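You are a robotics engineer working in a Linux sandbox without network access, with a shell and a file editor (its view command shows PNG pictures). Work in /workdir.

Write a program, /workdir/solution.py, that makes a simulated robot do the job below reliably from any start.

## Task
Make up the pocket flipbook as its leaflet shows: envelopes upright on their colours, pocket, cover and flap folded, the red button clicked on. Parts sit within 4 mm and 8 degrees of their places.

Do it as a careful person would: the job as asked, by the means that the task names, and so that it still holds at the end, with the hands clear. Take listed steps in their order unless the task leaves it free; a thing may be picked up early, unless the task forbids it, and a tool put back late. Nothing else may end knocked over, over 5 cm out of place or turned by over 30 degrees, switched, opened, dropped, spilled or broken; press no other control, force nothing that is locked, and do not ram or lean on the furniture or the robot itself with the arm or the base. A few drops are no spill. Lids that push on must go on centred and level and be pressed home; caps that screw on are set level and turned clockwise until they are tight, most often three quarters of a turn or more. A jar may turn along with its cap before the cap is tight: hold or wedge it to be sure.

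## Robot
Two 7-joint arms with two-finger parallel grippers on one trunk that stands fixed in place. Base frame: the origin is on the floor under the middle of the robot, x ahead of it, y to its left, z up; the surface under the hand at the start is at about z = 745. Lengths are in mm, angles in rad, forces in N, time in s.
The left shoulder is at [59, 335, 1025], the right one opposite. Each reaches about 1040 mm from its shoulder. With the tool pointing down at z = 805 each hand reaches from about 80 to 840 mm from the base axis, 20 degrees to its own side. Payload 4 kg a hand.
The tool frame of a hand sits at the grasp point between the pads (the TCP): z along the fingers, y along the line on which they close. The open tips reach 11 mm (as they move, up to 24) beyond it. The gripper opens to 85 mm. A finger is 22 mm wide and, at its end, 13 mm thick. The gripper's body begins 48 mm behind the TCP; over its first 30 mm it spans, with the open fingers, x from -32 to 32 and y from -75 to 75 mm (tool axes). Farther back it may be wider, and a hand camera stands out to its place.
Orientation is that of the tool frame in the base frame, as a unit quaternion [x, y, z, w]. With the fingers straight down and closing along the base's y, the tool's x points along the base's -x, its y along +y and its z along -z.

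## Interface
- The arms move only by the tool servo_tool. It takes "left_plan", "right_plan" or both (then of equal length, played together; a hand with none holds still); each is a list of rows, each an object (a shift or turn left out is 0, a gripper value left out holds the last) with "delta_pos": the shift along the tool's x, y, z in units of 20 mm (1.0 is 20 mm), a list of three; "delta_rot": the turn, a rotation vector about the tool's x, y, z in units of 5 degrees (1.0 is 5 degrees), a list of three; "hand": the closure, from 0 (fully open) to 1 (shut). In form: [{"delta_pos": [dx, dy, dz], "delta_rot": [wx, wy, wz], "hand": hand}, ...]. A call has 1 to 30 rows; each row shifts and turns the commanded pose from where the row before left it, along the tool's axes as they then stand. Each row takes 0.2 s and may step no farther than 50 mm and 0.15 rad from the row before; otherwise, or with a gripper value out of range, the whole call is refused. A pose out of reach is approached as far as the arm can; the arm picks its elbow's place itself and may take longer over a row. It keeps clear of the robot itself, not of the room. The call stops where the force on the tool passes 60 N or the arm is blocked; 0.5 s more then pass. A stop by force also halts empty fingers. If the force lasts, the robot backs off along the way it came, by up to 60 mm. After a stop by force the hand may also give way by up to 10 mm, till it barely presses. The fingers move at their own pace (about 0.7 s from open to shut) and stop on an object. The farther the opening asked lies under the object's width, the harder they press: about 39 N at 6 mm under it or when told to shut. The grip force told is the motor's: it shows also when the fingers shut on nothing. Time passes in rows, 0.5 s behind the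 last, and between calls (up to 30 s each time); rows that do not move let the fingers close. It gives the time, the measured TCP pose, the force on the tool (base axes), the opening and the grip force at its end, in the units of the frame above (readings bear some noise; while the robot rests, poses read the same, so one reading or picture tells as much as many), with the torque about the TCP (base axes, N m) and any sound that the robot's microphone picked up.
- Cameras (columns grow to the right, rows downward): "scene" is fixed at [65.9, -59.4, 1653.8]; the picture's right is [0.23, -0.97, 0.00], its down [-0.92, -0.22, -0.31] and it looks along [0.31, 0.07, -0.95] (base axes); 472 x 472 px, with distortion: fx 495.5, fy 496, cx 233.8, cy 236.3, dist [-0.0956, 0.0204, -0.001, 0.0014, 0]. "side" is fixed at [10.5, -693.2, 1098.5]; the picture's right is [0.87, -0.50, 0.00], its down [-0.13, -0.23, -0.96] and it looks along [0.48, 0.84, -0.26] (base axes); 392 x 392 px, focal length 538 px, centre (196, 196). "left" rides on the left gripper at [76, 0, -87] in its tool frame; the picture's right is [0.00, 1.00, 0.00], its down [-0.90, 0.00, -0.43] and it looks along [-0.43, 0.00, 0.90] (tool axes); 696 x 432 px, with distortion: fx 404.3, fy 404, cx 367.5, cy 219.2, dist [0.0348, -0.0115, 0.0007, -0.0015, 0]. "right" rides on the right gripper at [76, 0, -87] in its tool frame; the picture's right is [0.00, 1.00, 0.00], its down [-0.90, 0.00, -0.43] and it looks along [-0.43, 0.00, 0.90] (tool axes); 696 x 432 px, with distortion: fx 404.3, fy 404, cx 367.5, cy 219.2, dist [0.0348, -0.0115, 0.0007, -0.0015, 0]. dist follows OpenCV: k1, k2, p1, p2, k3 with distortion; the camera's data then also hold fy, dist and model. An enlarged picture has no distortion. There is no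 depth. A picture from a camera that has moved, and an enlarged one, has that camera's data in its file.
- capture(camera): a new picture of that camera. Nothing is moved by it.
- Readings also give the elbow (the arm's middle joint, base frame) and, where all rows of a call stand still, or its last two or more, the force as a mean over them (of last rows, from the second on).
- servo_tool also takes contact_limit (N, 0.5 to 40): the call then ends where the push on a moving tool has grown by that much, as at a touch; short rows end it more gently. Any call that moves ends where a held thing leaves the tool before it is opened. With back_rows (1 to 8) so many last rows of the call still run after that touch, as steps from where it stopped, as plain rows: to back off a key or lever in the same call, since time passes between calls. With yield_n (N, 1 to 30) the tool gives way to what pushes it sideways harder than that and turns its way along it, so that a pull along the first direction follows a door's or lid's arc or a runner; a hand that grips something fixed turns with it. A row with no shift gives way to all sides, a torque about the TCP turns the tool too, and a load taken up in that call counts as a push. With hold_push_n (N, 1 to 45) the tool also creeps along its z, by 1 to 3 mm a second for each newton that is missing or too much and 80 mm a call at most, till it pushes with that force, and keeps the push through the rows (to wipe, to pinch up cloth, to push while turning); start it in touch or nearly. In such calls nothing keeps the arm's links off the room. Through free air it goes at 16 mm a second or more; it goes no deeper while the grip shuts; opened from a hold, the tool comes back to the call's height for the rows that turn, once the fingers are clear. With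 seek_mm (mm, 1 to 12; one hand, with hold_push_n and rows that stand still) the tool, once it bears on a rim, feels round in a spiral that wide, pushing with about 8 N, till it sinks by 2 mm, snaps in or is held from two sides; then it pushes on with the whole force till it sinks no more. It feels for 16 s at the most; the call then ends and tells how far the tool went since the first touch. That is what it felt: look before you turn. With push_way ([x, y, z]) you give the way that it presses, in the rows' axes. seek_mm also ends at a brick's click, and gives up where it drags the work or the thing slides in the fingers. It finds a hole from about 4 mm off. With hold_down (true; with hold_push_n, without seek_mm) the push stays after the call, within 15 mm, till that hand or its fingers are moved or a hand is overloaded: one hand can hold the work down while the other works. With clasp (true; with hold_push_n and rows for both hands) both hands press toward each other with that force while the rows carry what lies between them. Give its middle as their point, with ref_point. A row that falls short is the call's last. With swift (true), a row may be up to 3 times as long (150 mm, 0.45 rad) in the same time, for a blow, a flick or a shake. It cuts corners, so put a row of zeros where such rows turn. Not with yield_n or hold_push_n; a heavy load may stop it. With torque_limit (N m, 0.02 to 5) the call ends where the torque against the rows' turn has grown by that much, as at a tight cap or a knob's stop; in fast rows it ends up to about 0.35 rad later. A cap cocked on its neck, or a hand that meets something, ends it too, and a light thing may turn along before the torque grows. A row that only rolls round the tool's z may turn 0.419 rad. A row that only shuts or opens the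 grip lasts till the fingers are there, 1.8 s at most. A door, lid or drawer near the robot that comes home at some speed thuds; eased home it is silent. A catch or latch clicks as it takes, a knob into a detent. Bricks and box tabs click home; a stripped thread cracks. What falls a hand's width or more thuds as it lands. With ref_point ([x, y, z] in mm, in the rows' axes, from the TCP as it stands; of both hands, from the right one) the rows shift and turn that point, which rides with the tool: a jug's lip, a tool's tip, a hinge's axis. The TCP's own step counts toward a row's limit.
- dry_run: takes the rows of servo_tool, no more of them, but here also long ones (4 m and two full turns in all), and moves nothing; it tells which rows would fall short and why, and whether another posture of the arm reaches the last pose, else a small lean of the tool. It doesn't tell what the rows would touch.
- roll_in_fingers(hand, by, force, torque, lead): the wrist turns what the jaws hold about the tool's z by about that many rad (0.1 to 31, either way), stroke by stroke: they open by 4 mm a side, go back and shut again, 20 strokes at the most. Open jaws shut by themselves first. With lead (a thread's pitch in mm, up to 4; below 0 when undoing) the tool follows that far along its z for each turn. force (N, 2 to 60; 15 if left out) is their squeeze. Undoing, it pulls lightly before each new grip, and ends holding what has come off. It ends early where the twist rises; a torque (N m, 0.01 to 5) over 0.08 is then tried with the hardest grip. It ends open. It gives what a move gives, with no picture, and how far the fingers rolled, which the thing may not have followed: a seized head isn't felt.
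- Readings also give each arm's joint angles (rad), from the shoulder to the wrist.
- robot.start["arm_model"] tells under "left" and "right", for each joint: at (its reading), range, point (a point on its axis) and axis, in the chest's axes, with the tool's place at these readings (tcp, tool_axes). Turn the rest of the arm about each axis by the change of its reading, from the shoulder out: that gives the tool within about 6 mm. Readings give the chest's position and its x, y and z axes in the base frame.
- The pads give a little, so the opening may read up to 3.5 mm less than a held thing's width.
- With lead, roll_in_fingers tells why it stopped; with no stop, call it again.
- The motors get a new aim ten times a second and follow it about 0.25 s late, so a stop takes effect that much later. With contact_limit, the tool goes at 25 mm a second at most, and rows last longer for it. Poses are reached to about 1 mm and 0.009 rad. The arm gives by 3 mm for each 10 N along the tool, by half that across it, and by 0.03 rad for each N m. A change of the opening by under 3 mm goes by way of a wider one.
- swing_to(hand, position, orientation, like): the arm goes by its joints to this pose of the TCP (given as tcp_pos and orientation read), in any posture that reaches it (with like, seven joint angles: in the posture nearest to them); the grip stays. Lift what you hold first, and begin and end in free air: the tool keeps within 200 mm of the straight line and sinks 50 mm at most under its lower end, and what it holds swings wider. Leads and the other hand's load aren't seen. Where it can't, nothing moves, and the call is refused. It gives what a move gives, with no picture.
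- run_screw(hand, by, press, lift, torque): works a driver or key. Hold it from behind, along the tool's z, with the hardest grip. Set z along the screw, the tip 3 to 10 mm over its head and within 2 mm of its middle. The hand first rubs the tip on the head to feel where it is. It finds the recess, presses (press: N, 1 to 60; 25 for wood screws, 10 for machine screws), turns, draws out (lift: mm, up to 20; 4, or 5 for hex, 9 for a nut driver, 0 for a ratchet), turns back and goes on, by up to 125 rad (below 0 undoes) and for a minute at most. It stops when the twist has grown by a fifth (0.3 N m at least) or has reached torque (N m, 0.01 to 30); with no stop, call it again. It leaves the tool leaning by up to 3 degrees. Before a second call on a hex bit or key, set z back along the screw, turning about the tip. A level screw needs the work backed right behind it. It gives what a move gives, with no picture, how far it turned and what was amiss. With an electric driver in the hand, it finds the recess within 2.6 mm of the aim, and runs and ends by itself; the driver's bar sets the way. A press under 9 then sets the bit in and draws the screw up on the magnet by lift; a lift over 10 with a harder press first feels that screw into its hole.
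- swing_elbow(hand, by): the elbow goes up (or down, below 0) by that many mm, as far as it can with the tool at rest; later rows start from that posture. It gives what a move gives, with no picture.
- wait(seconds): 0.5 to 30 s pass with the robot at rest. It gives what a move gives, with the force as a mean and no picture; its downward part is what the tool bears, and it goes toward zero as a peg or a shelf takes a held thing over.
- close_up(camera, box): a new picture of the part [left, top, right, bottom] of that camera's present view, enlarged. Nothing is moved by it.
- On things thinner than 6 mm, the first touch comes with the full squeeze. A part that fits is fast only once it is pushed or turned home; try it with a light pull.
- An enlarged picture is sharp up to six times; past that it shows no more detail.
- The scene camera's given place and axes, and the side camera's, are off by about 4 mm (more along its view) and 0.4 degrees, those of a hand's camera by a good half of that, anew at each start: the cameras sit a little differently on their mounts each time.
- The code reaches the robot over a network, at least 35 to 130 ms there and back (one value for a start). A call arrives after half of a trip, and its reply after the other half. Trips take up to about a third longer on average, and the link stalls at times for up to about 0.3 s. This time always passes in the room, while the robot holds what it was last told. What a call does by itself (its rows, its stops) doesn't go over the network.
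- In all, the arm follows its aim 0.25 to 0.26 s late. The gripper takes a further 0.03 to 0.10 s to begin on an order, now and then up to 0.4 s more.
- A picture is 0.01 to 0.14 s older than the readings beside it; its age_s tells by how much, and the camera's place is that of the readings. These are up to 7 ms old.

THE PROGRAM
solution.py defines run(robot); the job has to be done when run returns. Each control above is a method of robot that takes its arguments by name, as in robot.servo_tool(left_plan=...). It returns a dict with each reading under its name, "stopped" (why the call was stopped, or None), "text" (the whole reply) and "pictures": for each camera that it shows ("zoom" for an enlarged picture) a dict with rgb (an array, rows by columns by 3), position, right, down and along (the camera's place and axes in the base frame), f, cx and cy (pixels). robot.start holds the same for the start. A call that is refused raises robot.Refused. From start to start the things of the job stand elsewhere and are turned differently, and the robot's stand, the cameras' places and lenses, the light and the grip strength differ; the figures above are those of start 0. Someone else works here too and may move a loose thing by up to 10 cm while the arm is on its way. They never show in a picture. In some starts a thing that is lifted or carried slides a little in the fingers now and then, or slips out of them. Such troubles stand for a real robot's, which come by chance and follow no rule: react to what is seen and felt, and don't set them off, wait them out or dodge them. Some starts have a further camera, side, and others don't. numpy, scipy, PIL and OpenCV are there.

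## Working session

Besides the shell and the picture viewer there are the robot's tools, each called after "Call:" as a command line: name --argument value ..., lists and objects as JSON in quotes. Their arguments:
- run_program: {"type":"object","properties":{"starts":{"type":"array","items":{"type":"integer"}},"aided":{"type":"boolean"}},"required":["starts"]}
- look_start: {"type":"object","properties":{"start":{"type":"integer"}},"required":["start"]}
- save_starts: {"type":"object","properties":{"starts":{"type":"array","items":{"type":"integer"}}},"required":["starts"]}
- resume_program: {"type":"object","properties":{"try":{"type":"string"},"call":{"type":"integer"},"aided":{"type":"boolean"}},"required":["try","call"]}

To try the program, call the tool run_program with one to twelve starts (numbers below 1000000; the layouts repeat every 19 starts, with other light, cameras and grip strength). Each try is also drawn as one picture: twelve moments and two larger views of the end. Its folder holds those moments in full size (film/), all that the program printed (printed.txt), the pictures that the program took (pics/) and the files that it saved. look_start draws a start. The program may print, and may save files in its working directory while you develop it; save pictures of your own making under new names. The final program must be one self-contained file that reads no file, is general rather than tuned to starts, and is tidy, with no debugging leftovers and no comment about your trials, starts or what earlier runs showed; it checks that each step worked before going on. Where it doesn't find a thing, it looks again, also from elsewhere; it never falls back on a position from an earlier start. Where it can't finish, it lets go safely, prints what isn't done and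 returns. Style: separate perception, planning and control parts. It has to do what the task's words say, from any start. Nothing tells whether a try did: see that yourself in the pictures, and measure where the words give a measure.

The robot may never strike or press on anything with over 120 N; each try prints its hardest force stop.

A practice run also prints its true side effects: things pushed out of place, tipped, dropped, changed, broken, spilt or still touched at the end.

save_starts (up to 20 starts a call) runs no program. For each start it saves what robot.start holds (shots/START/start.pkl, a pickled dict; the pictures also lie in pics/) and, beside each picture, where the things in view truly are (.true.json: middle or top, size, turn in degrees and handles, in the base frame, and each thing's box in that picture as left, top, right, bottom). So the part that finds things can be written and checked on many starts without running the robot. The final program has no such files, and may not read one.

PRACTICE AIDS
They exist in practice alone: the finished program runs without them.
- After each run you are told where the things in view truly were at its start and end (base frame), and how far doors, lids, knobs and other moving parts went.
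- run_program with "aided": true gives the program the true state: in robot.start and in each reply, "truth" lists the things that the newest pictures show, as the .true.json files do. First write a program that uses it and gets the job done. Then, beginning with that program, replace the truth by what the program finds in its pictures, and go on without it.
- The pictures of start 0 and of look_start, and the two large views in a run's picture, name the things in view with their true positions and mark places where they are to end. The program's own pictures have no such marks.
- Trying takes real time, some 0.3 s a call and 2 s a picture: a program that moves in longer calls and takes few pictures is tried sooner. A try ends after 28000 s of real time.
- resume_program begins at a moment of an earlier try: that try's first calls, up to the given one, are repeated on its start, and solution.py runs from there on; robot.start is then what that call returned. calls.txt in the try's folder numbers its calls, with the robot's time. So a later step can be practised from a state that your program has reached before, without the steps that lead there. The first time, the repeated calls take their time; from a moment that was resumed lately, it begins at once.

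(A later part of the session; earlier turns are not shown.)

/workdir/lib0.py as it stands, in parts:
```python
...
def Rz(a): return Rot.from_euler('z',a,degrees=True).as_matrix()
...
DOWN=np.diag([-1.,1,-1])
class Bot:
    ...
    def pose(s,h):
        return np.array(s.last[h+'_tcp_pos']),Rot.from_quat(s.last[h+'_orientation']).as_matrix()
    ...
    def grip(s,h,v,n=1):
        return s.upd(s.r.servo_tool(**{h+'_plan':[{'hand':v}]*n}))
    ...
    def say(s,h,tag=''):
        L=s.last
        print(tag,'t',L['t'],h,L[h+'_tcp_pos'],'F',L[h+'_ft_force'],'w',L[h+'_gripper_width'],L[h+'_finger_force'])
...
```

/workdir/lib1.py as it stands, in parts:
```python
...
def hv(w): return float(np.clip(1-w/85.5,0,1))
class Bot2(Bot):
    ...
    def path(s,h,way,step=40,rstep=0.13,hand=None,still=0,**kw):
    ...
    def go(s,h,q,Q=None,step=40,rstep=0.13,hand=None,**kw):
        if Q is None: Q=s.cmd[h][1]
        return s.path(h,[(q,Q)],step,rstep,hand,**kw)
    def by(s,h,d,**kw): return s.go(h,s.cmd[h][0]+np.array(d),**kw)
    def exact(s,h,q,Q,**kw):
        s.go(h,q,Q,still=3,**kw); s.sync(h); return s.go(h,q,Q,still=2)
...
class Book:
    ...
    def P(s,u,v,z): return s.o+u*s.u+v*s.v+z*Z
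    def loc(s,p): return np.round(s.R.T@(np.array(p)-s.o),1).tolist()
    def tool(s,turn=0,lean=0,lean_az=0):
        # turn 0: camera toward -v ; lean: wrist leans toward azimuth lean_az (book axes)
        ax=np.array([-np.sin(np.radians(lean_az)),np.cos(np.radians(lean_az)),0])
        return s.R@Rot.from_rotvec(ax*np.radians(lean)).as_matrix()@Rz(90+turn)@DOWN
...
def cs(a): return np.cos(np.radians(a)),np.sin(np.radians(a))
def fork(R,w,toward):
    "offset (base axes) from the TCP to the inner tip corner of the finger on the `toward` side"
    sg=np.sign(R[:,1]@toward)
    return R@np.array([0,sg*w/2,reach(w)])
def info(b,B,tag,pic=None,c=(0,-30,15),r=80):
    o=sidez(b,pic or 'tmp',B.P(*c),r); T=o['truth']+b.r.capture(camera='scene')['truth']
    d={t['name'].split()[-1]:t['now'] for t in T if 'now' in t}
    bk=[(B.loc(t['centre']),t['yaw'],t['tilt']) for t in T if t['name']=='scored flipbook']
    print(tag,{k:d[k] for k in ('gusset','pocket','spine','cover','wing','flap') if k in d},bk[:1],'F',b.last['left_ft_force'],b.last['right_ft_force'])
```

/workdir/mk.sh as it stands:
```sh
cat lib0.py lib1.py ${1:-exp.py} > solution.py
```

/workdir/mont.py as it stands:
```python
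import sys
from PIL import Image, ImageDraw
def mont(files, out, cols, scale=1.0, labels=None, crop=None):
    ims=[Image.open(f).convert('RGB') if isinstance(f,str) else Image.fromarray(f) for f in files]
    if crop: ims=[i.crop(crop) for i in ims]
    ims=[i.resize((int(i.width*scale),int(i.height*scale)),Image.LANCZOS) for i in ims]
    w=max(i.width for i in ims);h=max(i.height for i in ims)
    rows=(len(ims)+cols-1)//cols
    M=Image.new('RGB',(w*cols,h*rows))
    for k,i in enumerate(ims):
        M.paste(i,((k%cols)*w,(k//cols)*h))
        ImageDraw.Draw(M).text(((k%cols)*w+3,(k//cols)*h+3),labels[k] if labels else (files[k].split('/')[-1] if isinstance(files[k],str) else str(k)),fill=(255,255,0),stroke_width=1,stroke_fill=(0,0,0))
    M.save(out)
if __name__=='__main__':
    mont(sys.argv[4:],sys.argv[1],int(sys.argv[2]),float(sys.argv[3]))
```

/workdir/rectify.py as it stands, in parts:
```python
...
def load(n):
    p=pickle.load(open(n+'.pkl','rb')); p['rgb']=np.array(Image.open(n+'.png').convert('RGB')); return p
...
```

Call:
resume_program --try "runs/006_start0" --call 66 --aided true

```text
start 0: the program ran to its end; ended at 139 s after 39 calls; force stops 0; side effects: none; picture: runs/008_start0/film.png
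truly, at the start (base frame, mm): scored flipbook middle [326.0, 0.0, 755.0], turned -69.0 degrees; hook-backed envelope middle [450.0, 196.0, 759.0], turned -83.0 degrees; hook-backed envelope middle [347.0, -198.0, 759.0], turned -85.0 degrees; hook-backed envelope middle [432.0, -191.0, 759.0], turned -85.0 degrees; hook-backed envelope middle [365.0, 185.0, 759.0], turned -83.0 degrees; closure button middle [485.0, 4.0, 751.0], turned -83.0 degrees; tall fir half middle [531.0, 310.0, 797.0], turned -90.0 degrees; pocket flipbook leaflet middle [636.0, 41.0, 878.0], turned -89.0 degrees; window wall middle [469.0, 330.0, 780.0], turned -90.0 degrees; envelope rest middle [407.0, 190.0, 751.0], turned 7.0 degrees; snowy roof middle [372.0, 298.0, 775.0], turned -90.0 degrees; gable wall middle [531.0, 394.0, 806.0], turned -90.0 degrees; short fir half middle [469.0, 414.0, 785.0], turned -90.0 degrees; envelope rest middle [390.0, -194.0, 751.0], turned 5.0 degrees; scored flipbook cover middle [292.0, 87.0, 751.0], turned to 6.9 degrees (shut 90.0, open 0.0); scored flipbook spine middle [308.0, 44.0, 746.0], turned to -0.0 degrees (shut 90.0, open 0.0)
truly, at the end (base frame, mm): scored flipbook middle [333.0, 5.0, 755.0], turned -66.0 degrees; hook-backed envelope middle [324.0, 102.0, 750.0], turned -66.0 degrees; hook-backed envelope middle [267.0, 77.0, 751.0], turned -67.0 degrees; hook-backed envelope middle [362.0, 18.0, 748.0], turned -66.0 degrees; hook-backed envelope middle [305.0, -7.0, 748.0], turned -66.0 degrees; closure button middle [485.0, 4.0, 751.0], turned -83.0 degrees; scored flipbook pocket middle [266.0, -37.0, 752.0], turned to 22.3 degrees (shut 90.0, open 0.0); scored flipbook gusset middle [276.0, -20.0, 746.0], turned to 1.3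 degrees (shut 90.0, open 0.0); scored flipbook wing middle [353.0, -40.0, 746.0], turned to 0.5 degrees (shut 90.0, open 0.0); scored flipbook closure flap middle [362.0, -60.0, 753.0], turned to 22.0 degrees (shut 90.0, open 0.0); scored flipbook spine middle [314.0, 48.0, 746.0], turned to -1.2 degrees (shut 90.0, open 0.0); scored flipbook cover middle [296.0, 90.0, 748.0], turned to 4.9 degrees (shut 90.0, open 0.0); snowy roof middle [372.0, 298.0, 775.0], turned -90.0 degrees; window wall middle [469.0, 330.0, 780.0], turned -90.0 degrees; envelope rest middle [390.0, -194.0, 751.0], turned 5.0 degrees; envelope rest middle [407.0, 190.0, 751.0], turned 7.0 degrees
truly, parts that move: scored flipbook cover turns from 90 (shut) to 0 (open) degrees: 6.9 at the start, 3.8 to 6.9 on the way, 4.9 at the end; scored flipbook spine turns from 90 (shut) to 0 (open) degrees: -0 at the start, -1.2 to -0 on the way, -1.2 at the end; scored flipbook closure flap turns from 90 (shut) to 0 (open) degrees: 22 at the start, 22 to 22 on the way, 22 at the end; scored flipbook wing turns from 90 (shut) to 0 (open) degrees: 0.5 at the start, 0.5 to 0.5 on the way, 0.5 at the end; scored flipbook pocket turns from 90 (shut) to 0 (open) degrees: 20 at the start, 20 to 22.4 on the way, 22.3 at the end; scored flipbook gusset turns from 90 (shut) to 0 (open) degrees: 0.9 at the start, 0.8 to 1.5 on the way, 1.3 at the end
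 t 102.1 right [246.5, -61.7, 832.1] F [0.1, -0.4, -0.3] w 40.0 0.1
[29.9, -103.7, 3.3]
start {'gusset': 0.9, 'pocket': 20.0, 'spine': -0.3, 'cover': 3.8, 'wing': 0.5, 'flap': 22.0} [([-0.4, -0.9, 10.0], -69.0, 0)] F [0.5, 0.1, 0.2] [0.3, -0.5, -0.3]
under {'gusset': 0.8, 'pocket': 20.1, 'spine': -0.5, 'cover': 4.0, 'wing': 0.5, 'flap': 22.0} [([0.0, 0.0, 10.0], -68.0, 0)] F [0.3, -0.5, -0.3] [-0.5, 0.5, -0.4]
20 {'gusset': 1.4, 'pocket': 22.3, 'spine': -1.0, 'cover': 4.5, 'wing': 0.5, 'flap': 22.0} [([-1.4, 4.8, 10.0], -67.0, 0)] F [0.2, -0.8, 0.6] [0.5, -0.3, 0.7]
35 {'gusset': 1.3, 'pocket': 22.3, 'spine': -1.2, 'cover': 4.9, 'wing': 0.5, 'flap': 22.0} [([-2.1, 8.3, 10.0], -66.0, 0)] F [-0.6, 0.3, -0.6] [-0.4, -0.4, 0.4]
50 {'gusset': 1.3, 'pocket': 22.3, 'spine': -1.2, 'cover': 4.9, 'wing': 0.5, 'flap': 22.0} [([-2.1, 8.3, 10.0], -66.0, 0)] F [0.4, 0.5, 0.6] [-0.8, 0.6, -0.4]
65 {'gusset': 1.3, 'pocket': 22.3, 'spine': -1.2, 'cover': 4.9, 'wing': 0.5, 'flap': 22.0} [([-2.1, 8.3, 10.0], -66.0, 0)] F [0.6, 0.1, 0.2] [0.2, -0.3, 0.6]
80 {'gusset': 1.3, 'pocket': 22.3, 'spine': -1.2, 'cover': 4.9, 'wing': 0.5, 'flap': 22.0} [([-2.1, 8.3, 10.0], -66.0, 0)] F [0.1, 0.5, -0.3] [0.2, 1.2, 0.2]
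100 {'gusset': 1.3, 'pocket': 22.3, 'spine': -1.2, 'cover': 4.9, 'wing': 0.5, 'flap': 22.0} [([-2.1, 8.3, 10.0], -66.0, 0)] F [0.8, 0.2, -0.3] [-0.2, 0.3, 0.5]
120 {'gusset': 1.3, 'pocket': 22.3, 'spine': -1.2, 'cover': 4.9, 'wing': 0.5, 'flap': 22.0} [([-2.1, 8.3, 10.0], -66.0, 0)] F [0.0, 0.0, -0.9] [0.1, 0.6, -0.3]
140 {'gusset': 1.3, 'pocket': 22.3, 'spine': -1.2, 'cover': 4.9, 'wing': 0.5, 'flap': 22.0} [([-2.1, 8.3, 10.0], -66.0, 0)] F [-0.7, -0.2, -0.3] [-0.3, 0.7, 0.7]
free {'gusset': 1.3, 'pocket': 22.3, 'spine': -1.2, 'cover': 4.9, 'wing': 0.5, 'flap': 22.0} [([-2.1, 8.3, 10.0], -66.0, 0)] F [-0.7, -0.5, -0.1] [-0.5, -0.4, 0.2]
later {'gusset': 1.3, 'pocket': 22.3, 'spine': -1.2, 'cover': 4.9, 'wing': 0.5, 'flap': 22.0} [([-2.1, 8.3, 10.0], -66.0, 0)] F [-0.7, -0.5, -0.1] [-0.5, -0.4, 0.2]
```

```bash
cd /workdir/runs/008_start0; python3 ../../mont.py ../../view/a.png 4 1 p0.png p1.png p2.png p3.png
```

```text
(no output)
```

View /workdir/view/a.png

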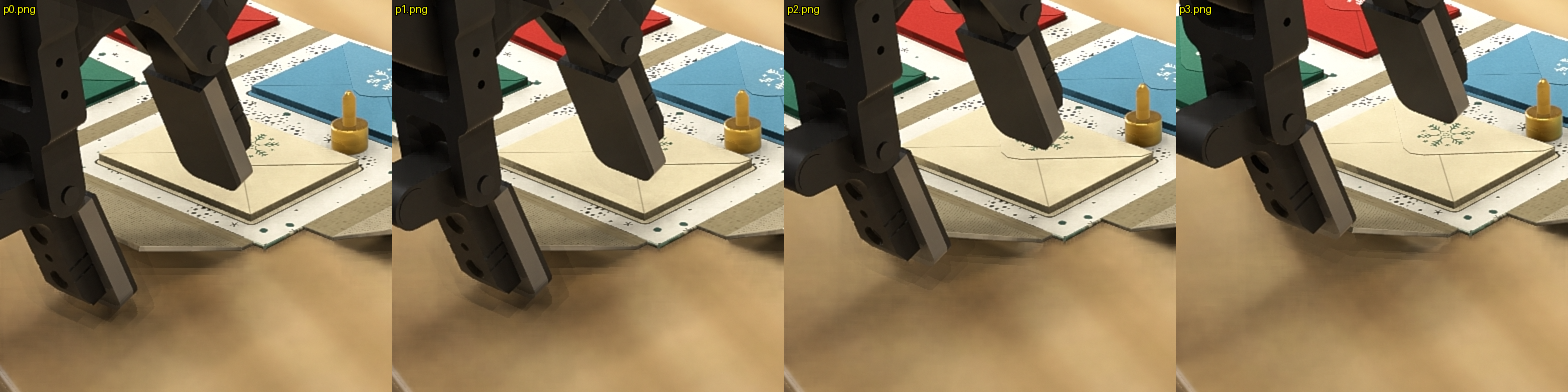

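```bash
cd /workdir; cat > layouts.py <<'E'
import json,glob,numpy as np
def things(i):
    seen={}
    for f in glob.glob(f'/workdir/shots/{i}/pics/*.true.json'):
        for t in json.load(open(f))['things']:
            seen[(t['name'],tuple(t['centre']))]=t
    return list(seen.values())
E
python3 - <<'E'
from layouts import *
import cv2
from mont import mont
ims=[]
for i in range(19):
    T=things(i); bk=[t for t in T if t['name']=='scored flipbook'][0]
    a=np.radians(bk['yaw']); Rm=np.array([[np.cos(a),np.sin(a)],[-np.sin(a),np.cos(a)]]); c=np.array(bk['centre'][:2])
    im=np.full((300,440,3),255,np.uint8); s=0.7
    px=lambda q:(np.array(q)*[s,-s]+[240,170]).astype(np.int32)
    for poly in ([(-135,-60),(43,-60),(43,60),(-135,60)],[(43,-45),(87,-45),(87,45),(43,45)],[(-39,-60),(-39,-65),(19,-99),(38,-99),(39,-60)]):
        cv2.polylines(im,[px(poly)],True,(0,0,0))
    for t in T:
        if 'size' not in t or t is bk or 'hook' in t['name']: continue
        b=np.radians(t['yaw']); M=np.array([[np.cos(b),-np.sin(b)],[np.sin(b),np.cos(b)]])
        q=np.array([[-1,-1],[1,-1],[1,1],[-1,1]])*np.array(t['size'][:2])/2@M.T+t['centre'][:2]
        col=(255,0,0) if 'button' in t['name'] else (200,120,0) if 'rest' in t['name'] else (0,0,255)
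        cv2.polylines(im,[px((q-c)@Rm.T)],True,col)
    cv2.rectangle(im,(0,0),(439,299),(128,128,128))
    ims.append(im)
mont(ims,'view/a.png',4,labels=[str(i) for i in range(19)])
E
```

```text
(no output)
```

View /workdir/view/a.png

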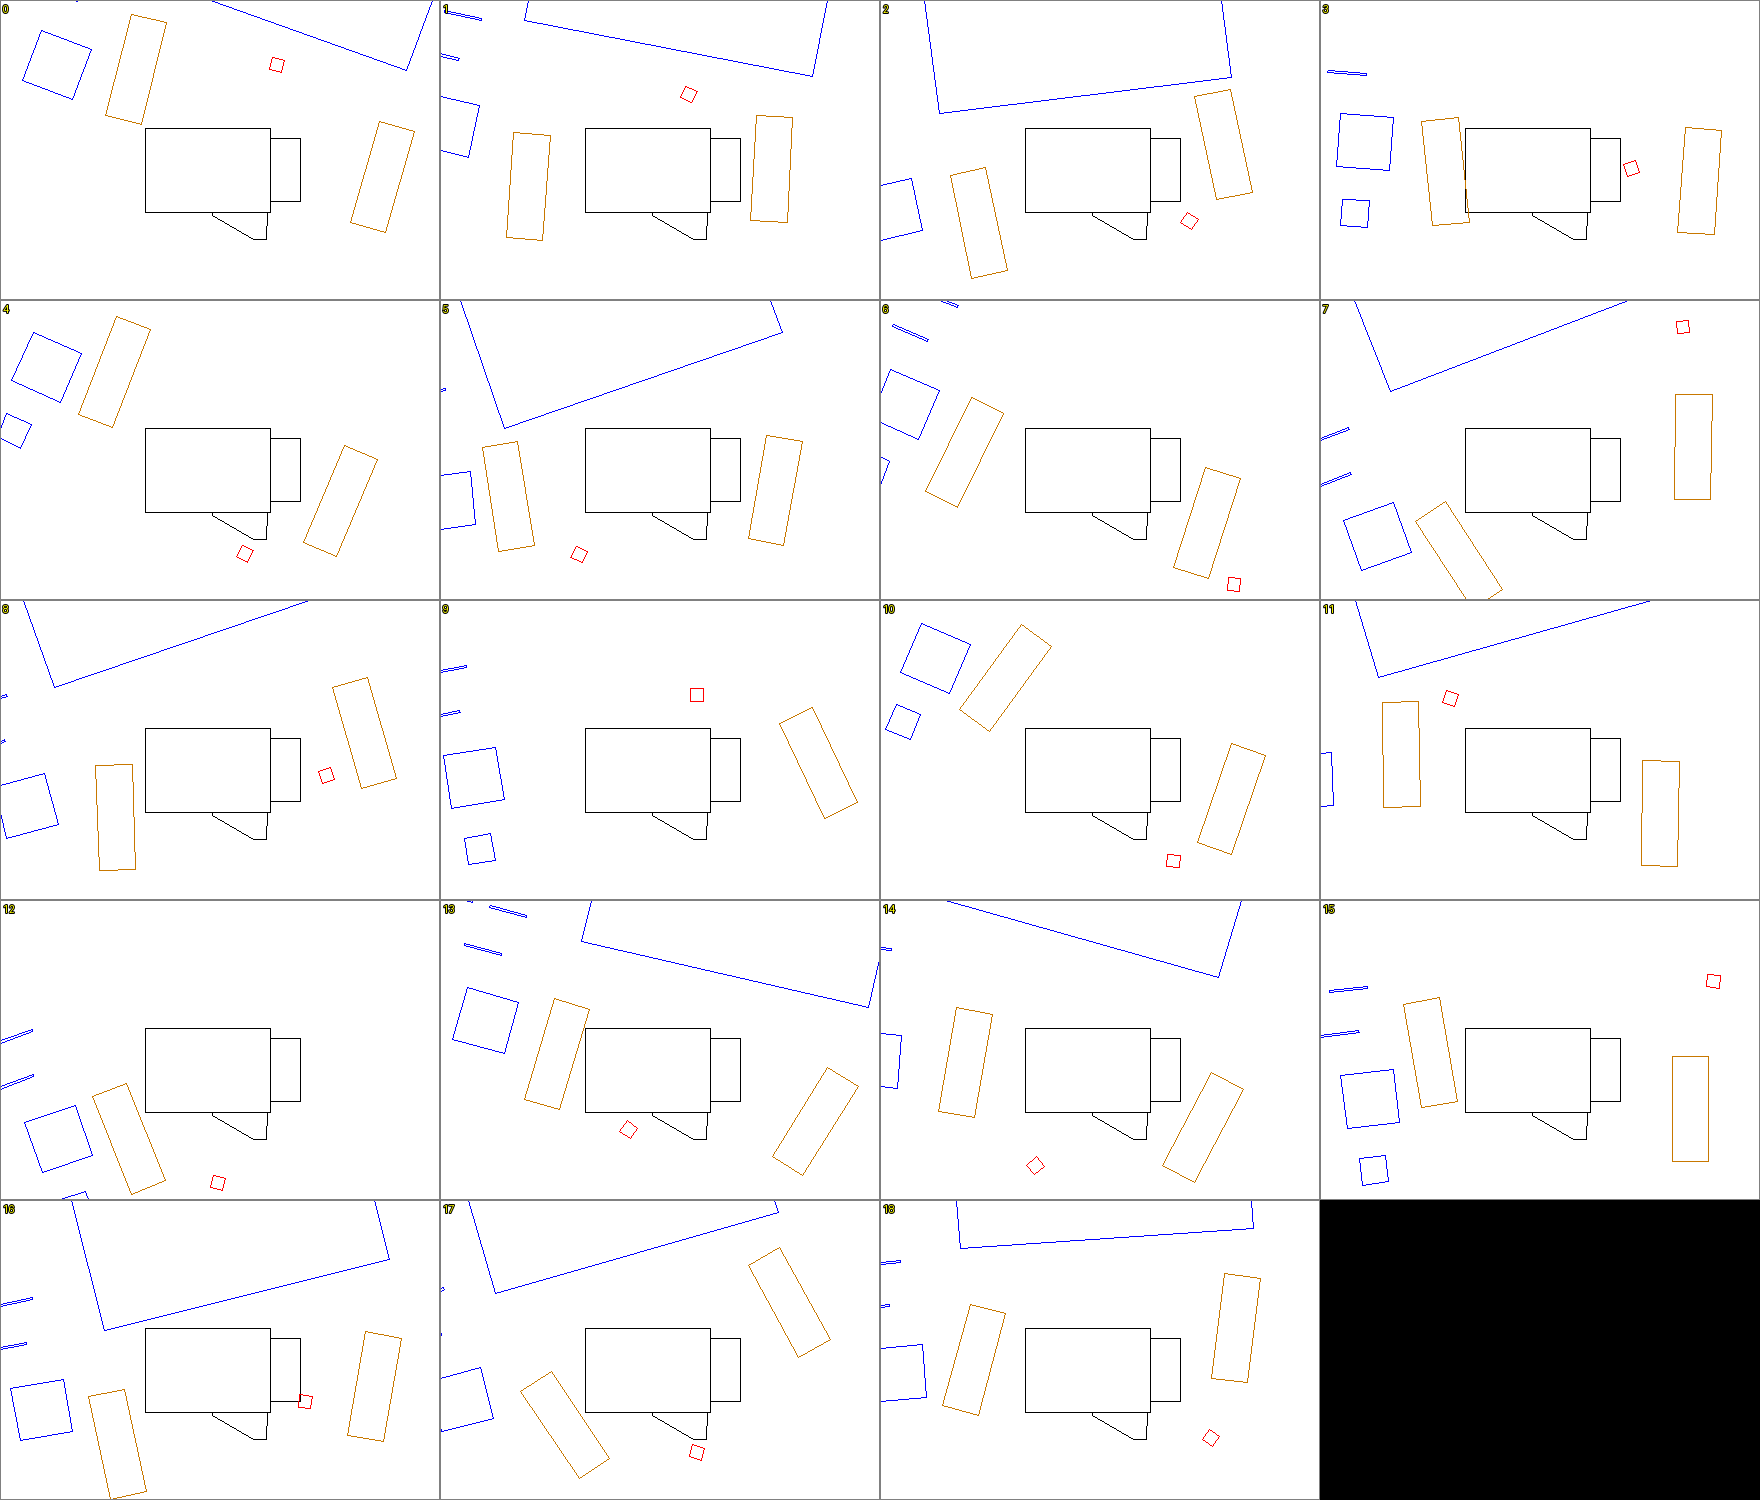

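```bash
cd /workdir; cat >> lib1.py <<'E'
def turn_to(b,h,yaw,hand=None):
    "roll the upright tool to an absolute yaw, going the way the wrist allows"
    p,R=b.cmd[h]; y0=np.degrees(np.arctan2(-R[1,0],-R[0,0]))
    lo=-315 if h=='right' else -45
    w=lambda y:(y-lo)%360+lo
    ys=np.linspace(w(y0),w(yaw),int(abs(w(yaw)-w(y0))/60)+2)
    return b.path(h,[(p,Rz(y)@DOWN) for y in ys[1:]],rstep=0.3,hand=hand)
def edge(R,w=0):
    "offset from the TCP to the middle of the shut fingertips' lowest edge"
    c=[R@np.array([x,y,24]) for x in(-8,8) for y in (-6,6)]
    c.sort(key=lambda q:q[2]); 
    return R@np.array([0,0,24]) if c[3][2]-c[0][2]<0.5 else (c[0]+c[1])/2
def hold(b,B,h,u,v,z,R,f=2.5):
    off=edge(R)
    b.go(h,B.P(u,v,z+50)-off,R,hand=1,still=1)
    b.go(h,B.P(u,v,z+6)-off,R,step=15)
    b.go(h,B.P(u,v,z-6)-off,R,step=2,contact_limit=2); print('hold',B.loc(b.pose(h)[0]+off))
    b.by(h,[0,0,-f],step=1,still=2); b.say(h)
E
cat > exp.py <<'E'
def run(robot):
    b=Bot2(robot)
    B=Book([325.5,0],-68.8)
    b.go('left',[380,200,950]); turn_to(b,'left',21+90,1)
    hold(b,B,'left',-15,38,4,B.tool(90,35,180))
    h='right'; w=40
    b.go(h,[330,-250,950]); turn_to(b,h,21-270)
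    R=B.tool(90,25,-90)
    off=fork(R,w,-B.v)
    b.go(h,B.P(29,-106,60)-off,R,hand=hv(w)); b.say(h)
    b.exact(h,B.P(29,-104,3.8)-off,R,step=20); print(B.loc(b.pose(h)[0]+off))
    info(b,B,'start','p0',(20,-70,15),55)
    b.go(h,B.P(29,-95,3.8)-off,R,step=3,still=2)
    info(b,B,'under','p1',(20,-70,15),55)
    for k,a in enumerate((15,25,35,50,65,80,100,120,140)):
        c,s=cs(a); r=np.interp(a,[0,50,90],[30,27,24])
        b.go(h,B.P(29,-64.7+np.interp(a,[60,140],[0,4])-r*c,1+np.interp(a,[60,140],[0,4])+r*s)-off,R,step=3,still=2)
        info(b,B,a,f'p{k+2}',(20,-70,15),55)
    b.by(h,[0,0,50],step=10,still=3)
    info(b,B,'free','pa',(20,-70,15),55)
    robot.wait(seconds=10)
    info(b,B,'later','pb',(20,-70,15),55)
E
sh mk.sh
```

```text
(no output)
```

Call:
resume_program --try "runs/006_start0" --call 66 --aided true

```text
start 0: the program ran to its end; ended at 161 s after 50 calls; force stops 0; side effects: folio blue is still touched; picture: runs/009_start0/film.png
truly, at the start (base frame, mm): scored flipbook middle [326.0, 0.0, 755.0], turned -69.0 degrees; hook-backed envelope middle [450.0, 196.0, 759.0], turned -83.0 degrees; hook-backed envelope middle [347.0, -198.0, 759.0], turned -85.0 degrees; hook-backed envelope middle [432.0, -191.0, 759.0], turned -85.0 degrees; hook-backed envelope middle [365.0, 185.0, 759.0], turned -83.0 degrees; closure button middle [485.0, 4.0, 751.0], turned -83.0 degrees; tall fir half middle [531.0, 310.0, 797.0], turned -90.0 degrees; pocket flipbook leaflet middle [636.0, 41.0, 878.0], turned -89.0 degrees; window wall middle [469.0, 330.0, 780.0], turned -90.0 degrees; envelope rest middle [407.0, 190.0, 751.0], turned 7.0 degrees; snowy roof middle [372.0, 298.0, 775.0], turned -90.0 degrees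; gable wall middle [531.0, 394.0, 806.0], turned -90.0 degrees; short fir half middle [469.0, 414.0, 785.0], turned -90.0 degrees; envelope rest middle [390.0, -194.0, 751.0], turned 5.0 degrees; scored flipbook cover middle [292.0, 87.0, 751.0], turned to 6.9 degrees (shut 90.0, open 0.0); scored flipbook spine middle [308.0, 44.0, 746.0], turned to -0.0 degrees (shut 90.0, open 0.0)
truly, at the end (base frame, mm): scored flipbook middle [326.0, 0.0, 755.0], turned -69.0 degrees; hook-backed envelope middle [321.0, 97.0, 751.0], turned -69.0 degrees; hook-backed envelope middle [262.0, 75.0, 751.0], turned -69.0 degrees; hook-backed envelope middle [355.0, 12.0, 748.0], turned -69.0 degrees; hook-backed envelope middle [297.0, -11.0, 748.0], turned -69.0 degrees; closure button middle [485.0, 4.0, 751.0], turned -83.0 degrees; scored flipbook spine middle [308.0, 44.0, 746.0], turned to 0.4 degrees (shut 90.0, open 0.0); scored flipbook cover middle [292.0, 87.0, 749.0], turned to 3.9 degrees (shut 90.0, open 0.0); scored flipbook wing middle [343.0, -45.0, 746.0], turned to 0.5 degrees (shut 90.0, open 0.0); scored flipbook pocket middle [265.0, -36.0, 760.0], turned to 67.9 degrees (shut 90.0, open 0.0); scored flipbook closure flap middle [351.0, -66.0, 753.0], turned to 22.0 degrees (shut 90.0, open 0.0); scored flipbook gusset middle [268.0, -23.0, 746.0], turned to 1.4 degrees (shut 90.0, open 0.0); envelope rest middle [407.0, 190.0, 751.0], turned 7.0 degrees; envelope rest middle [390.0, -194.0, 751.0], turned 5.0 degrees; pocket flipbook leaflet middle [636.0, 41.0, 878.0], turned -89.0 degrees; battery tea light middle [270.0, 305.0, 763.0], turned -90.0 degrees
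truly, parts that move: scored flipbook cover turns from 90 (shut) to 0 (open) degrees: 6.9 at the start, 3.8 to 6.9 on the way, 3.9 at the end; scored flipbook spine turns from 90 (shut) to 0 (open) degrees: -0 at the start, -0.3 to 0.4 on the way, 0.4 at the end; scored flipbook closure flap turns from 90 (shut) to 0 (open) degrees: 22 at the start, 22 to 22 on the way, 22 at the end; scored flipbook wing turns from 90 (shut) to 0 (open) degrees: 0.5 at the start, 0.5 to 0.5 on the way, 0.5 at the end; scored flipbook gusset turns from 90 (shut) to 0 (open) degrees: 0.9 at the start, 0.8 to 14.1 on the way, 1.4 at the end; scored flipbook pocket turns from 90 (shut) to 0 (open) degrees: 20 at the start, 20 to 131.4 on the way, 67.9 at the end
hold [-15.7, 38.5, 5.6]
 t 109.0 left [353.2, 34.9, 774.5] F [0.1, 0.5, 5.3] w 0.0 29.0
 t 120.6 right [244.6, -60.9, 833.8] F [0.7, -0.1, 0.2] w 40.0 0.1
[28.6, -103.6, 3.8]
start {'gusset': 0.9, 'pocket': 20.0, 'spine': 0.4, 'cover': 3.8, 'wing': 0.5, 'flap': 22.0} [([0.2, 0.5, 10.0], -69.0, 0)] F [-0.2, 0.0, 4.2] [0.9, -0.6, 1.0]
under {'gusset': 0.8, 'pocket': 20.4, 'spine': 0.4, 'cover': 3.8, 'wing': 0.5, 'flap': 22.0} [([0.2, 0.5, 10.0], -69.0, 0)] F [-1.1, -0.1, 4.7] [-0.7, 0.1, 2.8]
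15 {'gusset': 3.4, 'pocket': 25.4, 'spine': 0.4, 'cover': 3.8, 'wing': 0.5, 'flap': 22.0} [([0.2, 0.5, 10.0], -69.0, 0)] F [0.9, 0.7, 4.1] [0.3, 0.4, -0.3]
25 {'gusset': 6.2, 'pocket': 29.7, 'spine': 0.4, 'cover': 3.8, 'wing': 0.5, 'flap': 22.0} [([0.2, 0.5, 10.0], -69.0, 0)] F [0.2, 0.5, 3.7] [0.1, 0.0, 0.7]
35 {'gusset': 9.3, 'pocket': 34.6, 'spine': 0.4, 'cover': 3.8, 'wing': 0.5, 'flap': 22.0} [([0.2, 0.5, 10.0], -69.0, 0)] F [-0.8, 0.5, 4.6] [-0.1, 0.3, 0.2]
50 {'gusset': 12.2, 'pocket': 42.3, 'spine': 0.4, 'cover': 3.9, 'wing': 0.5, 'flap': 22.0} [([0.2, 0.5, 10.0], -69.0, 0)] F [-0.1, 0.8, 5.2] [-0.1, -0.5, -0.4]
65 {'gusset': 14.0, 'pocket': 51.9, 'spine': 0.4, 'cover': 3.9, 'wing': 0.5, 'flap': 22.0} [([0.2, 0.5, 10.0], -69.0, 0)] F [-0.2, 0.4, 3.8] [-0.2, 0.3, -0.7]
80 {'gusset': 12.6, 'pocket': 69.2, 'spine': 0.4, 'cover': 3.9, 'wing': 0.5, 'flap': 22.0} [([0.2, 0.5, 10.0], -69.0, 0)] F [-0.1, 0.0, 3.5] [-0.3, 0.0, -0.7]
100 {'gusset': 11.5, 'pocket': 90.1, 'spine': 0.4, 'cover': 3.9, 'wing': 0.5, 'flap': 22.0} [([0.2, 0.5, 10.0], -69.0, 0)] F [-0.9, 0.8, 4.8] [-0.7, 0.2, 0.2]
120 {'gusset': 10.0, 'pocket': 111.7, 'spine': 0.4, 'cover': 3.9, 'wing': 0.5, 'flap': 22.0} [([0.2, 0.5, 10.0], -69.0, 0)] F [0.5, 0.7, 4.2] [0.2, -0.3, -0.1]
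140 {'gusset': 8.2, 'pocket': 131.1, 'spine': 0.4, 'cover': 3.9, 'wing': 0.5, 'flap': 22.0} [([0.2, 0.5, 10.0], -69.0, 0)] F [-0.8, 0.8, 3.6] [-0.7, -0.5, 0.3]
free {'gusset': 1.4, 'pocket': 67.9, 'spine': 0.4, 'cover': 3.9, 'wing': 0.5, 'flap': 22.0} [([0.2, 0.5, 10.0], -69.0, 0)] F [1.1, 0.6, 3.4] [0.3, 0.3, -0.6]
later {'gusset': 1.4, 'pocket': 67.9, 'spine': 0.4, 'cover': 3.9, 'wing': 0.5, 'flap': 22.0} [([0.2, 0.5, 10.0], -69.0, 0)] F [1.1, 0.6, 3.4] [0.3, 0.3, -0.6]
```

```bash
cd /workdir/runs/009_start0; python3 ../../mont.py ../../view/a.png 4 1 p1.png p3.png p5.png p7.png p8.png p9.png p10.png pa.png; cat calls.txt | tail -12
```

```text
105 145.7 s servo_tool
106 145.8 s close_up
107 145.9 s capture
108 147.5 s servo_tool
109 147.6 s close_up
110 147.8 s capture
111 150.0 s servo_tool
112 150.1 s close_up
113 150.3 s capture
114 160.9 s wait
115 160.9 s close_up
116 161.2 s capture
```

View /workdir/view/a.png

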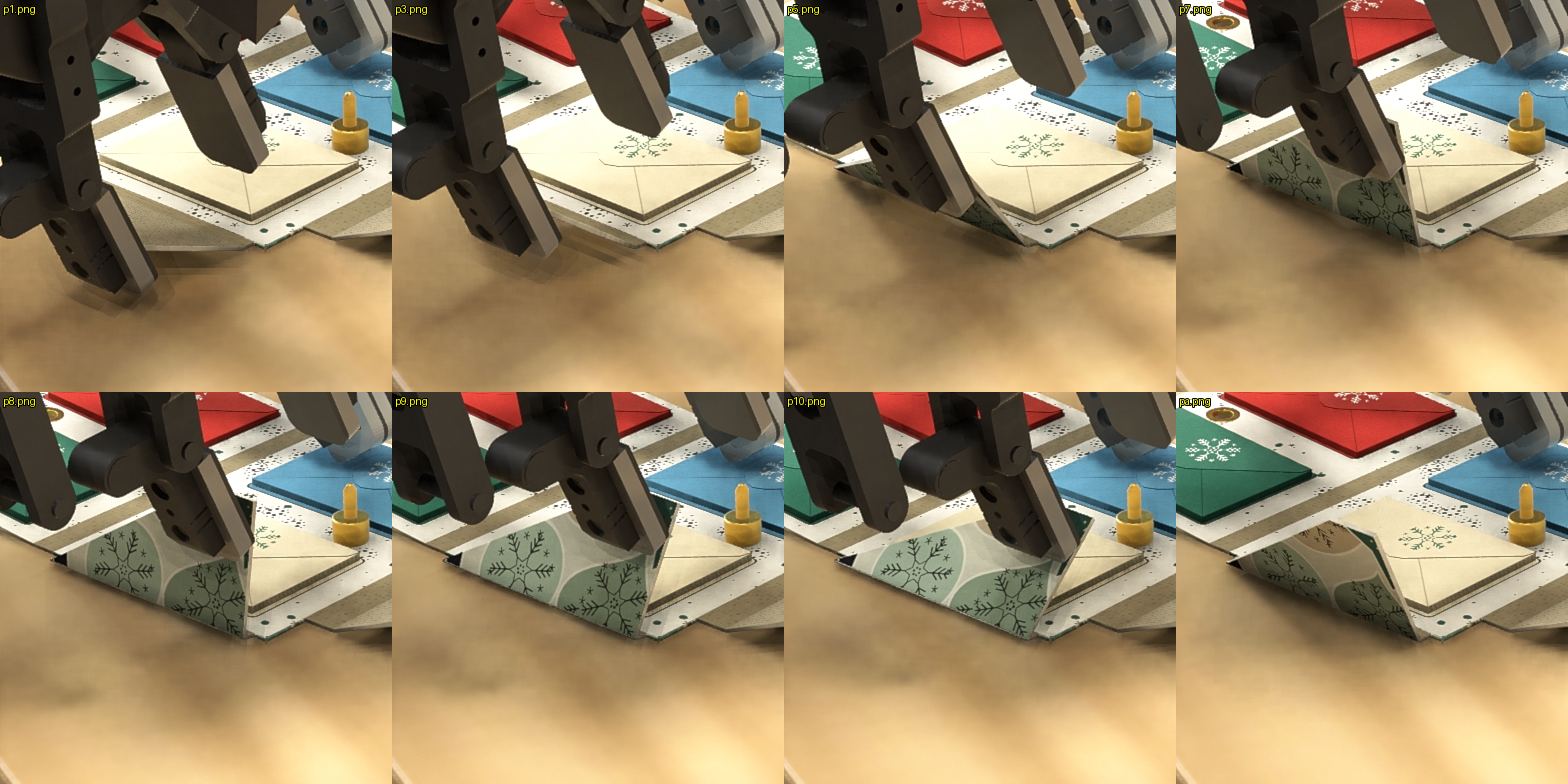

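```bash
cd /workdir; cat > exp.py <<'E'
def run(robot):
    b=Bot2(robot)
    B=Book([325.7,0.2],-68.8)
    h='right'; w=50
    R=B.tool(90,25,-90)
    off=fork(R,w,-B.v)
    V=(20,-55,10),45
    b.go(h,B.P(29,-42,20)-off,R,hand=hv(w),still=2)
    for k,(v,z) in enumerate([(-40,14),(-39,11),(-38,9),(-38,7.5),(-36,7.5),(-34,7.5),(-32,7.5),(-30,7.5)]):
        b.go(h,B.P(29,v,z)-off,R,step=2,still=3)
        info(b,B,(v,z),f'p{k}',*V)
    b.by(h,[0,0,50],step=10,still=3)
    info(b,B,'free','pa',*V)
E
sh mk.sh
```

```text
(no output)
```

Call:
resume_program --try "runs/009_start0" --call 108 --aided true

```text
start 0: the program ran to its end; ended at 166 s after 29 calls; force stops 0; side effects: folio blue is still touched; picture: runs/010_start0/film.png
truly, at the start (base frame, mm): scored flipbook middle [326.0, 0.0, 755.0], turned -69.0 degrees; hook-backed envelope middle [450.0, 196.0, 759.0], turned -83.0 degrees; hook-backed envelope middle [347.0, -198.0, 759.0], turned -85.0 degrees; hook-backed envelope middle [432.0, -191.0, 759.0], turned -85.0 degrees; hook-backed envelope middle [365.0, 185.0, 759.0], turned -83.0 degrees; closure button middle [485.0, 4.0, 751.0], turned -83.0 degrees; tall fir half middle [531.0, 310.0, 797.0], turned -90.0 degrees; pocket flipbook leaflet middle [636.0, 41.0, 878.0], turned -89.0 degrees; window wall middle [469.0, 330.0, 780.0], turned -90.0 degrees; envelope rest middle [407.0, 190.0, 751.0], turned 7.0 degrees; snowy roof middle [372.0, 298.0, 775.0], turned -90.0 degrees; gable wall middle [531.0, 394.0, 806.0], turned -90.0 degrees; short fir half middle [469.0, 414.0, 785.0], turned -90.0 degrees; envelope rest middle [390.0, -194.0, 751.0], turned 5.0 degrees; scored flipbook cover middle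 [292.0, 87.0, 751.0], turned to 6.9 degrees (shut 90.0, open 0.0); scored flipbook spine middle [308.0, 44.0, 746.0], turned to -0.0 degrees (shut 90.0, open 0.0)
truly, at the end (base frame, mm): scored flipbook middle [327.0, 0.0, 755.0], turned -68.0 degrees; hook-backed envelope middle [321.0, 97.0, 751.0], turned -68.0 degrees; hook-backed envelope middle [263.0, 74.0, 751.0], turned -68.0 degrees; hook-backed envelope middle [356.0, 12.0, 748.0], turned -68.0 degrees; hook-backed envelope middle [298.0, -11.0, 748.0], turned -68.0 degrees; closure button middle [485.0, 4.0, 751.0], turned -83.0 degrees; scored flipbook spine middle [309.0, 44.0, 746.0], turned to 0.5 degrees (shut 90.0, open 0.0); scored flipbook pocket middle [276.0, -33.0, 761.0], turned to 90.1 degrees (shut 90.0, open 0.0); scored flipbook cover middle [292.0, 87.0, 749.0], turned to 3.9 degrees (shut 90.0, open 0.0); scored flipbook wing middle [345.0, -45.0, 746.0], turned to 0.5 degrees (shut 90.0, open 0.0); scored flipbook closure flap middle [353.0, -65.0, 753.0], turned to 22.0 degrees (shut 90.0, open 0.0); scored flipbook gusset middle [269.0, -23.0, 747.0], turned to 20.1 degrees (shut 90.0, open 0.0); envelope rest middle [407.0, 190.0, 751.0], turned 7.0 degrees; envelope rest middle [390.0, -194.0, 751.0], turned 5.0 degrees; snowy roof middle [372.0, 298.0, 775.0], turned -90.0 degrees; pocket flipbook leaflet middle [636.0, 41.0, 878.0], turned -89.0 degrees
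truly, parts that move: scored flipbook cover turns from 90 (shut) to 0 (open) degrees: 6.9 at the start, 3.8 to 6.9 on the way, 3.9 at the end; scored flipbook spine turns from 90 (shut) to 0 (open) degrees: -0 at the start, -0.3 to 0.5 on the way, 0.5 at the end; scored flipbook closure flap turns from 90 (shut) to 0 (open) degrees: 22 at the start, 22 to 22 on the way, 22 at the end; scored flipbook wing turns from 90 (shut) to 0 (open) degrees: 0.5 at the start, 0.5 to 0.5 on the way, 0.5 at the end; scored flipbook gusset turns from 90 (shut) to 0 (open) degrees: 0.9 at the start, 0.9 to 44.7 on the way, 20.1 at the end; scored flipbook pocket turns from 90 (shut) to 0 (open) degrees: 20 at the start, 20 to 156.6 on the way, 90.1 at the end
(-40, 14) {'gusset': 7.3, 'pocket': 148.1, 'spine': 0.4, 'cover': 3.9, 'wing': 0.5, 'flap': 22.0} [([0.3, 0.2, 10.0], -68.0, 0)] F [0.1, 0.2, 4.8] [-0.5, 0.3, 1.0]
(-39, 11) {'gusset': 7.8, 'pocket': 156.6, 'spine': 0.5, 'cover': 3.9, 'wing': 0.5, 'flap': 22.0} [([0.3, 0.2, 10.0], -68.0, 0)] F [-0.5, 1.1, 3.8] [-0.9, 0.3, 1.4]
(-38, 9) {'gusset': 9.0, 'pocket': 155.9, 'spine': 0.5, 'cover': 3.9, 'wing': 0.5, 'flap': 22.0} [([0.3, 0.2, 10.0], -68.0, 0)] F [0.1, -0.1, 4.8] [-1.5, -0.4, 6.0]
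(-38, 7.5) {'gusset': 19.1, 'pocket': 150.7, 'spine': 0.5, 'cover': 3.9, 'wing': 0.5, 'flap': 22.0} [([0.3, 0.2, 10.0], -68.0, 0)] F [-0.2, 0.0, 4.5] [-1.5, -1.3, 5.8]
(-36, 7.5) {'gusset': 19.6, 'pocket': 150.4, 'spine': 0.5, 'cover': 3.9, 'wing': 0.5, 'flap': 22.0} [([0.3, 0.2, 10.0], -68.0, 0)] F [-0.4, 0.6, 5.0] [-2.6, -0.6, 7.1]
(-34, 7.5) {'gusset': 23.8, 'pocket': 147.6, 'spine': 0.5, 'cover': 3.9, 'wing': 0.5, 'flap': 22.0} [([0.3, 0.2, 10.0], -68.0, 0)] F [-0.2, 1.3, 3.7] [-4.1, -1.7, 6.0]
(-32, 7.5) {'gusset': 29.2, 'pocket': 144.0, 'spine': 0.5, 'cover': 3.9, 'wing': 0.5, 'flap': 22.0} [([0.7, 1.1, 10.0], -68.0, 0)] F [1.0, 0.7, 4.1] [-4.6, -1.1, 6.8]
(-30, 7.5) {'gusset': 44.7, 'pocket': 133.1, 'spine': 0.5, 'cover': 3.9, 'wing': 0.5, 'flap': 22.0} [([0.7, 1.1, 10.0], -68.0, 0)] F [0.9, 0.4, 3.7] [-2.7, -1.6, 4.8]
free {'gusset': 20.1, 'pocket': 90.1, 'spine': 0.5, 'cover': 3.9, 'wing': 0.5, 'flap': 22.0} [([0.7, 1.1, 10.0], -68.0, 0)] F [0.8, 1.2, 4.6] [0.2, 0.1, 0.6]
```

```bash
cd /workdir; grep -n "" runs/009_start0/calls.txt | sed -n 78,100p | tr '\n' ';'; cat > exp.py <<'E'
def run(robot):
    b=Bot2(robot)
    B=Book([325.7,0.2],-68.8)
    h='right'; w=40
    V=(20,-60,20),50
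    b.by('left',[0,0,-3.5],step=1,still=1)
    info(b,B,'begin','p0',*V)
    S=4.7; r0=20
    def pose(t1,tot,w=0,r=r0):
        "working corner on the panel, tool along the panel"
        c1,s1=cs(t1); c,s=cs(tot)
        R=B.tool(90,90-tot,-90)
        return B.P(28,-60-S*c1-r*c,0.5+S*s1+r*s)-fork(R,w,-B.v),R
    b.go(h,*pose(13,68,40,24),step=3)
    b.go(h,*pose(12,80,40),step=3,still=2)
    info(b,B,'along','p1',*V)
    # close while keeping the working finger in place
    for w in (34,28,22,16,10,5):
        b.go(h,*pose(12,80,w),step=5,hand=hv(w))
    b.go(h,*pose(12,80,0),step=5,hand=1,still=3); b.say(h)
    info(b,B,'pinched','p2',*V)
    for k,(t1,tot) in enumerate([(30,85),(50,90),(70,100),(90,110),(110,120)]):
        b.go(h,*pose(t1,tot),step=2,still=2)
        info(b,B,(t1,tot),f'p{k+3}',*V)
    b.grip(h,hv(40),2)
    info(b,B,'open','p8',*V)
    b.by(h,-50*b.cmd[h][1][:,2],step=10,still=3)
    info(b,B,'free','pa',*V)
E
sh mk.sh
```

```text
78:78 128.8 s capture;79:79 128.9 s close_up;80:80 129.2 s capture;81:81 130.9 s servo_tool;82:82 131.0 s close_up;83:83 131.2 s capture;84:84 132.6 s servo_tool;85:85 132.7 s close_up;86:86 132.9 s capture;87:87 134.3 s servo_tool;88:88 134.4 s close_up;89:89 134.6 s capture;90:90 135.9 s servo_tool;91:91 136.0 s close_up;92:92 136.2 s capture;93:93 137.8 s servo_tool;94:94 137.9 s close_up;95:95 138.1 s capture;96:96 139.7 s servo_tool;97:97 139.8 s close_up;98:98 139.9 s capture;99:99 141.6 s servo_tool;100:100 141.6 s close_up;
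```

Call:
resume_program --try "runs/009_start0" --call 96 --aided true

```text
start 0: the program ran to its end; ended at 171 s after 38 calls; force stops 0; side effects: none; picture: runs/011_start0/film.png
truly, at the start (base frame, mm): scored flipbook middle [326.0, 0.0, 755.0], turned -69.0 degrees; hook-backed envelope middle [450.0, 196.0, 759.0], turned -83.0 degrees; hook-backed envelope middle [347.0, -198.0, 759.0], turned -85.0 degrees; hook-backed envelope middle [432.0, -191.0, 759.0], turned -85.0 degrees; hook-backed envelope middle [365.0, 185.0, 759.0], turned -83.0 degrees; closure button middle [485.0, 4.0, 751.0], turned -83.0 degrees; tall fir half middle [531.0, 310.0, 797.0], turned -90.0 degrees; pocket flipbook leaflet middle [636.0, 41.0, 878.0], turned -89.0 degrees; window wall middle [469.0, 330.0, 780.0], turned -90.0 degrees; envelope rest middle [407.0, 190.0, 751.0], turned 7.0 degrees; snowy roof middle [372.0, 298.0, 775.0], turned -90.0 degrees; gable wall middle [531.0, 394.0, 806.0], turned -90.0 degrees; short fir half middle [469.0, 414.0, 785.0], turned -90.0 degrees; envelope rest middle [390.0, -194.0, 751.0], turned 5.0 degrees; scored flipbook cover middle [292.0, 87.0, 751.0], turned to 6.9 degrees (shut 90.0, open 0.0); scored flipbook spine middle [308.0, 44.0, 746.0], turned to -0.0 degrees (shut 90.0, open 0.0)
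truly, at the end (base frame, mm): scored flipbook middle [334.0, 1.0, 755.0], turned -65.0 degrees; hook-backed envelope middle [323.0, 98.0, 750.0], turned -65.0 degrees; hook-backed envelope middle [266.0, 73.0, 750.0], turned -66.0 degrees; hook-backed envelope middle [362.0, 15.0, 748.0], turned -65.0 degrees; hook-backed envelope middle [306.0, -11.0, 748.0], turned -66.0 degrees; closure button middle [485.0, 4.0, 751.0], turned -83.0 degrees; scored flipbook pocket middle [275.0, -38.0, 762.0], turned to 38.8 degrees (shut 90.0, open 0.0); scored flipbook spine middle [314.0, 45.0, 746.0], turned to -0.5 degrees (shut 90.0, open 0.0); scored flipbook wing middle [354.0, -43.0, 746.0], turned to 0.5 degrees (shut 90.0, open 0.0); scored flipbook closure flap middle [363.0, -62.0, 753.0], turned to 22.0 degrees (shut 90.0, open 0.0); scored flipbook gusset middle [277.0, -24.0, 747.0], turned to 27.1 degrees (shut 90.0, open 0.0); scored flipbook cover middle [295.0, 86.0, 748.0], turned to 4.1 degrees (shut 90.0, open 0.0); envelope rest middle [407.0, 190.0, 751.0], turned 7.0 degrees; envelope rest middle [390.0, -194.0, 751.0], turned 5.0 degrees; snowy roof middle [372.0, 298.0, 775.0], turned -90.0 degrees; pocket flipbook leaflet middle [636.0, 41.0, 878.0], turned -89.0 degrees
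truly, parts that move: scored flipbook cover turns from 90 (shut) to 0 (open) degrees: 6.9 at the start, 3.8 to 6.9 on the way, 4.1 at the end; scored flipbook spine turns from 90 (shut) to 0 (open) degrees: -0 at the start, -0.5 to 0.5 on the way, -0.5 at the end; scored flipbook closure flap turns from 90 (shut) to 0 (open) degrees: 22 at the start, 22 to 22 on the way, 22 at the end; scored flipbook wing turns from 90 (shut) to 0 (open) degrees: 0.5 at the start, 0.5 to 0.5 on the way, 0.5 at the end; scored flipbook gusset turns from 90 (shut) to 0 (open) degrees: 0.9 at the start, 0.9 to 56.1 on the way, 27.1 at the end; scored flipbook pocket turns from 90 (shut) to 0 (open) degrees: 20 at the start, 20 to 71.7 on the way, 38.8 at the end
begin {'gusset': 13.7, 'pocket': 51.7, 'spine': 0.5, 'cover': 3.9, 'wing': 0.5, 'flap': 22.0} [([0.3, 0.2, 10.0], -69.0, 0)] F [-0.8, 2.0, 12.0] [-0.4, 0.2, 0.2]
along {'gusset': 12.7, 'pocket': 69.4, 'spine': 0.5, 'cover': 3.9, 'wing': 0.5, 'flap': 22.0} [([0.3, 0.2, 10.0], -69.0, 0)] F [-2.1, 2.7, 12.1] [-0.8, 0.3, -0.3]
 t 155.7 right [268.2, -51.3, 789.4] F [3.2, 1.4, -0.4] w 1.5 31.6
pinched {'gusset': 8.1, 'pocket': 71.5, 'spine': 0.5, 'cover': 3.9, 'wing': 0.5, 'flap': 22.0} [([0.3, 0.2, 10.0], -69.0, 0)] F [-1.3, 2.3, 11.5] [3.2, 1.4, -0.4]
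(30, 85) {'gusset': 15.3, 'pocket': 69.6, 'spine': 0.5, 'cover': 3.9, 'wing': 0.5, 'flap': 22.0} [([1.2, -0.2, 10.0], -69.0, 0)] F [-1.5, 2.0, 10.9] [0.6, 0.4, -1.0]
(50, 90) {'gusset': 31.5, 'pocket': 58.6, 'spine': 0.5, 'cover': 3.9, 'wing': 0.5, 'flap': 22.0} [([1.2, -0.2, 10.0], -68.0, 0)] F [-1.6, 2.8, 11.4] [-1.2, 0.1, -2.6]
(70, 100) {'gusset': 47.8, 'pocket': 52.6, 'spine': 0.5, 'cover': 3.9, 'wing': 0.5, 'flap': 22.0} [([1.2, -0.2, 10.0], -68.0, 0)] F [0.1, 2.2, 12.1] [-1.7, -1.1, -2.4]
(90, 110) {'gusset': 52.3, 'pocket': 53.3, 'spine': 0.3, 'cover': 3.9, 'wing': 0.5, 'flap': 22.0} [([1.0, 2.1, 11.0], -68.0, 1)] F [5.2, 4.3, 10.4] [-10.1, -5.4, 3.8]
(110, 120) {'gusset': 56.1, 'pocket': 62.7, 'spine': 0.4, 'cover': 3.9, 'wing': 0.5, 'flap': 22.0} [([2.7, 3.6, 10.0], -67.0, 0)] F [3.8, 13.6, 5.8] [-3.6, -12.6, 1.0]
open {'gusset': 36.3, 'pocket': 52.0, 'spine': 0.5, 'cover': 3.9, 'wing': 0.5, 'flap': 22.0} [([2.7, 3.6, 10.0], -68.0, 0)] F [3.7, 14.0, 6.9] [-1.7, -13.8, 1.9]
free {'gusset': 27.1, 'pocket': 38.8, 'spine': -0.5, 'cover': 4.1, 'wing': 0.5, 'flap': 22.0} [([2.3, 8.0, 10.0], -65.0, 0)] F [14.9, 22.6, 34.1] [-14.4, -22.3, -35.2]
```

```bash
cd /workdir/runs/011_start0; python3 ../../mont.py ../../view/a.png 4 1 p1.png p2.png p3.png p5.png p6.png p7.png p8.png pa.png
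```

```text
(no output)
```

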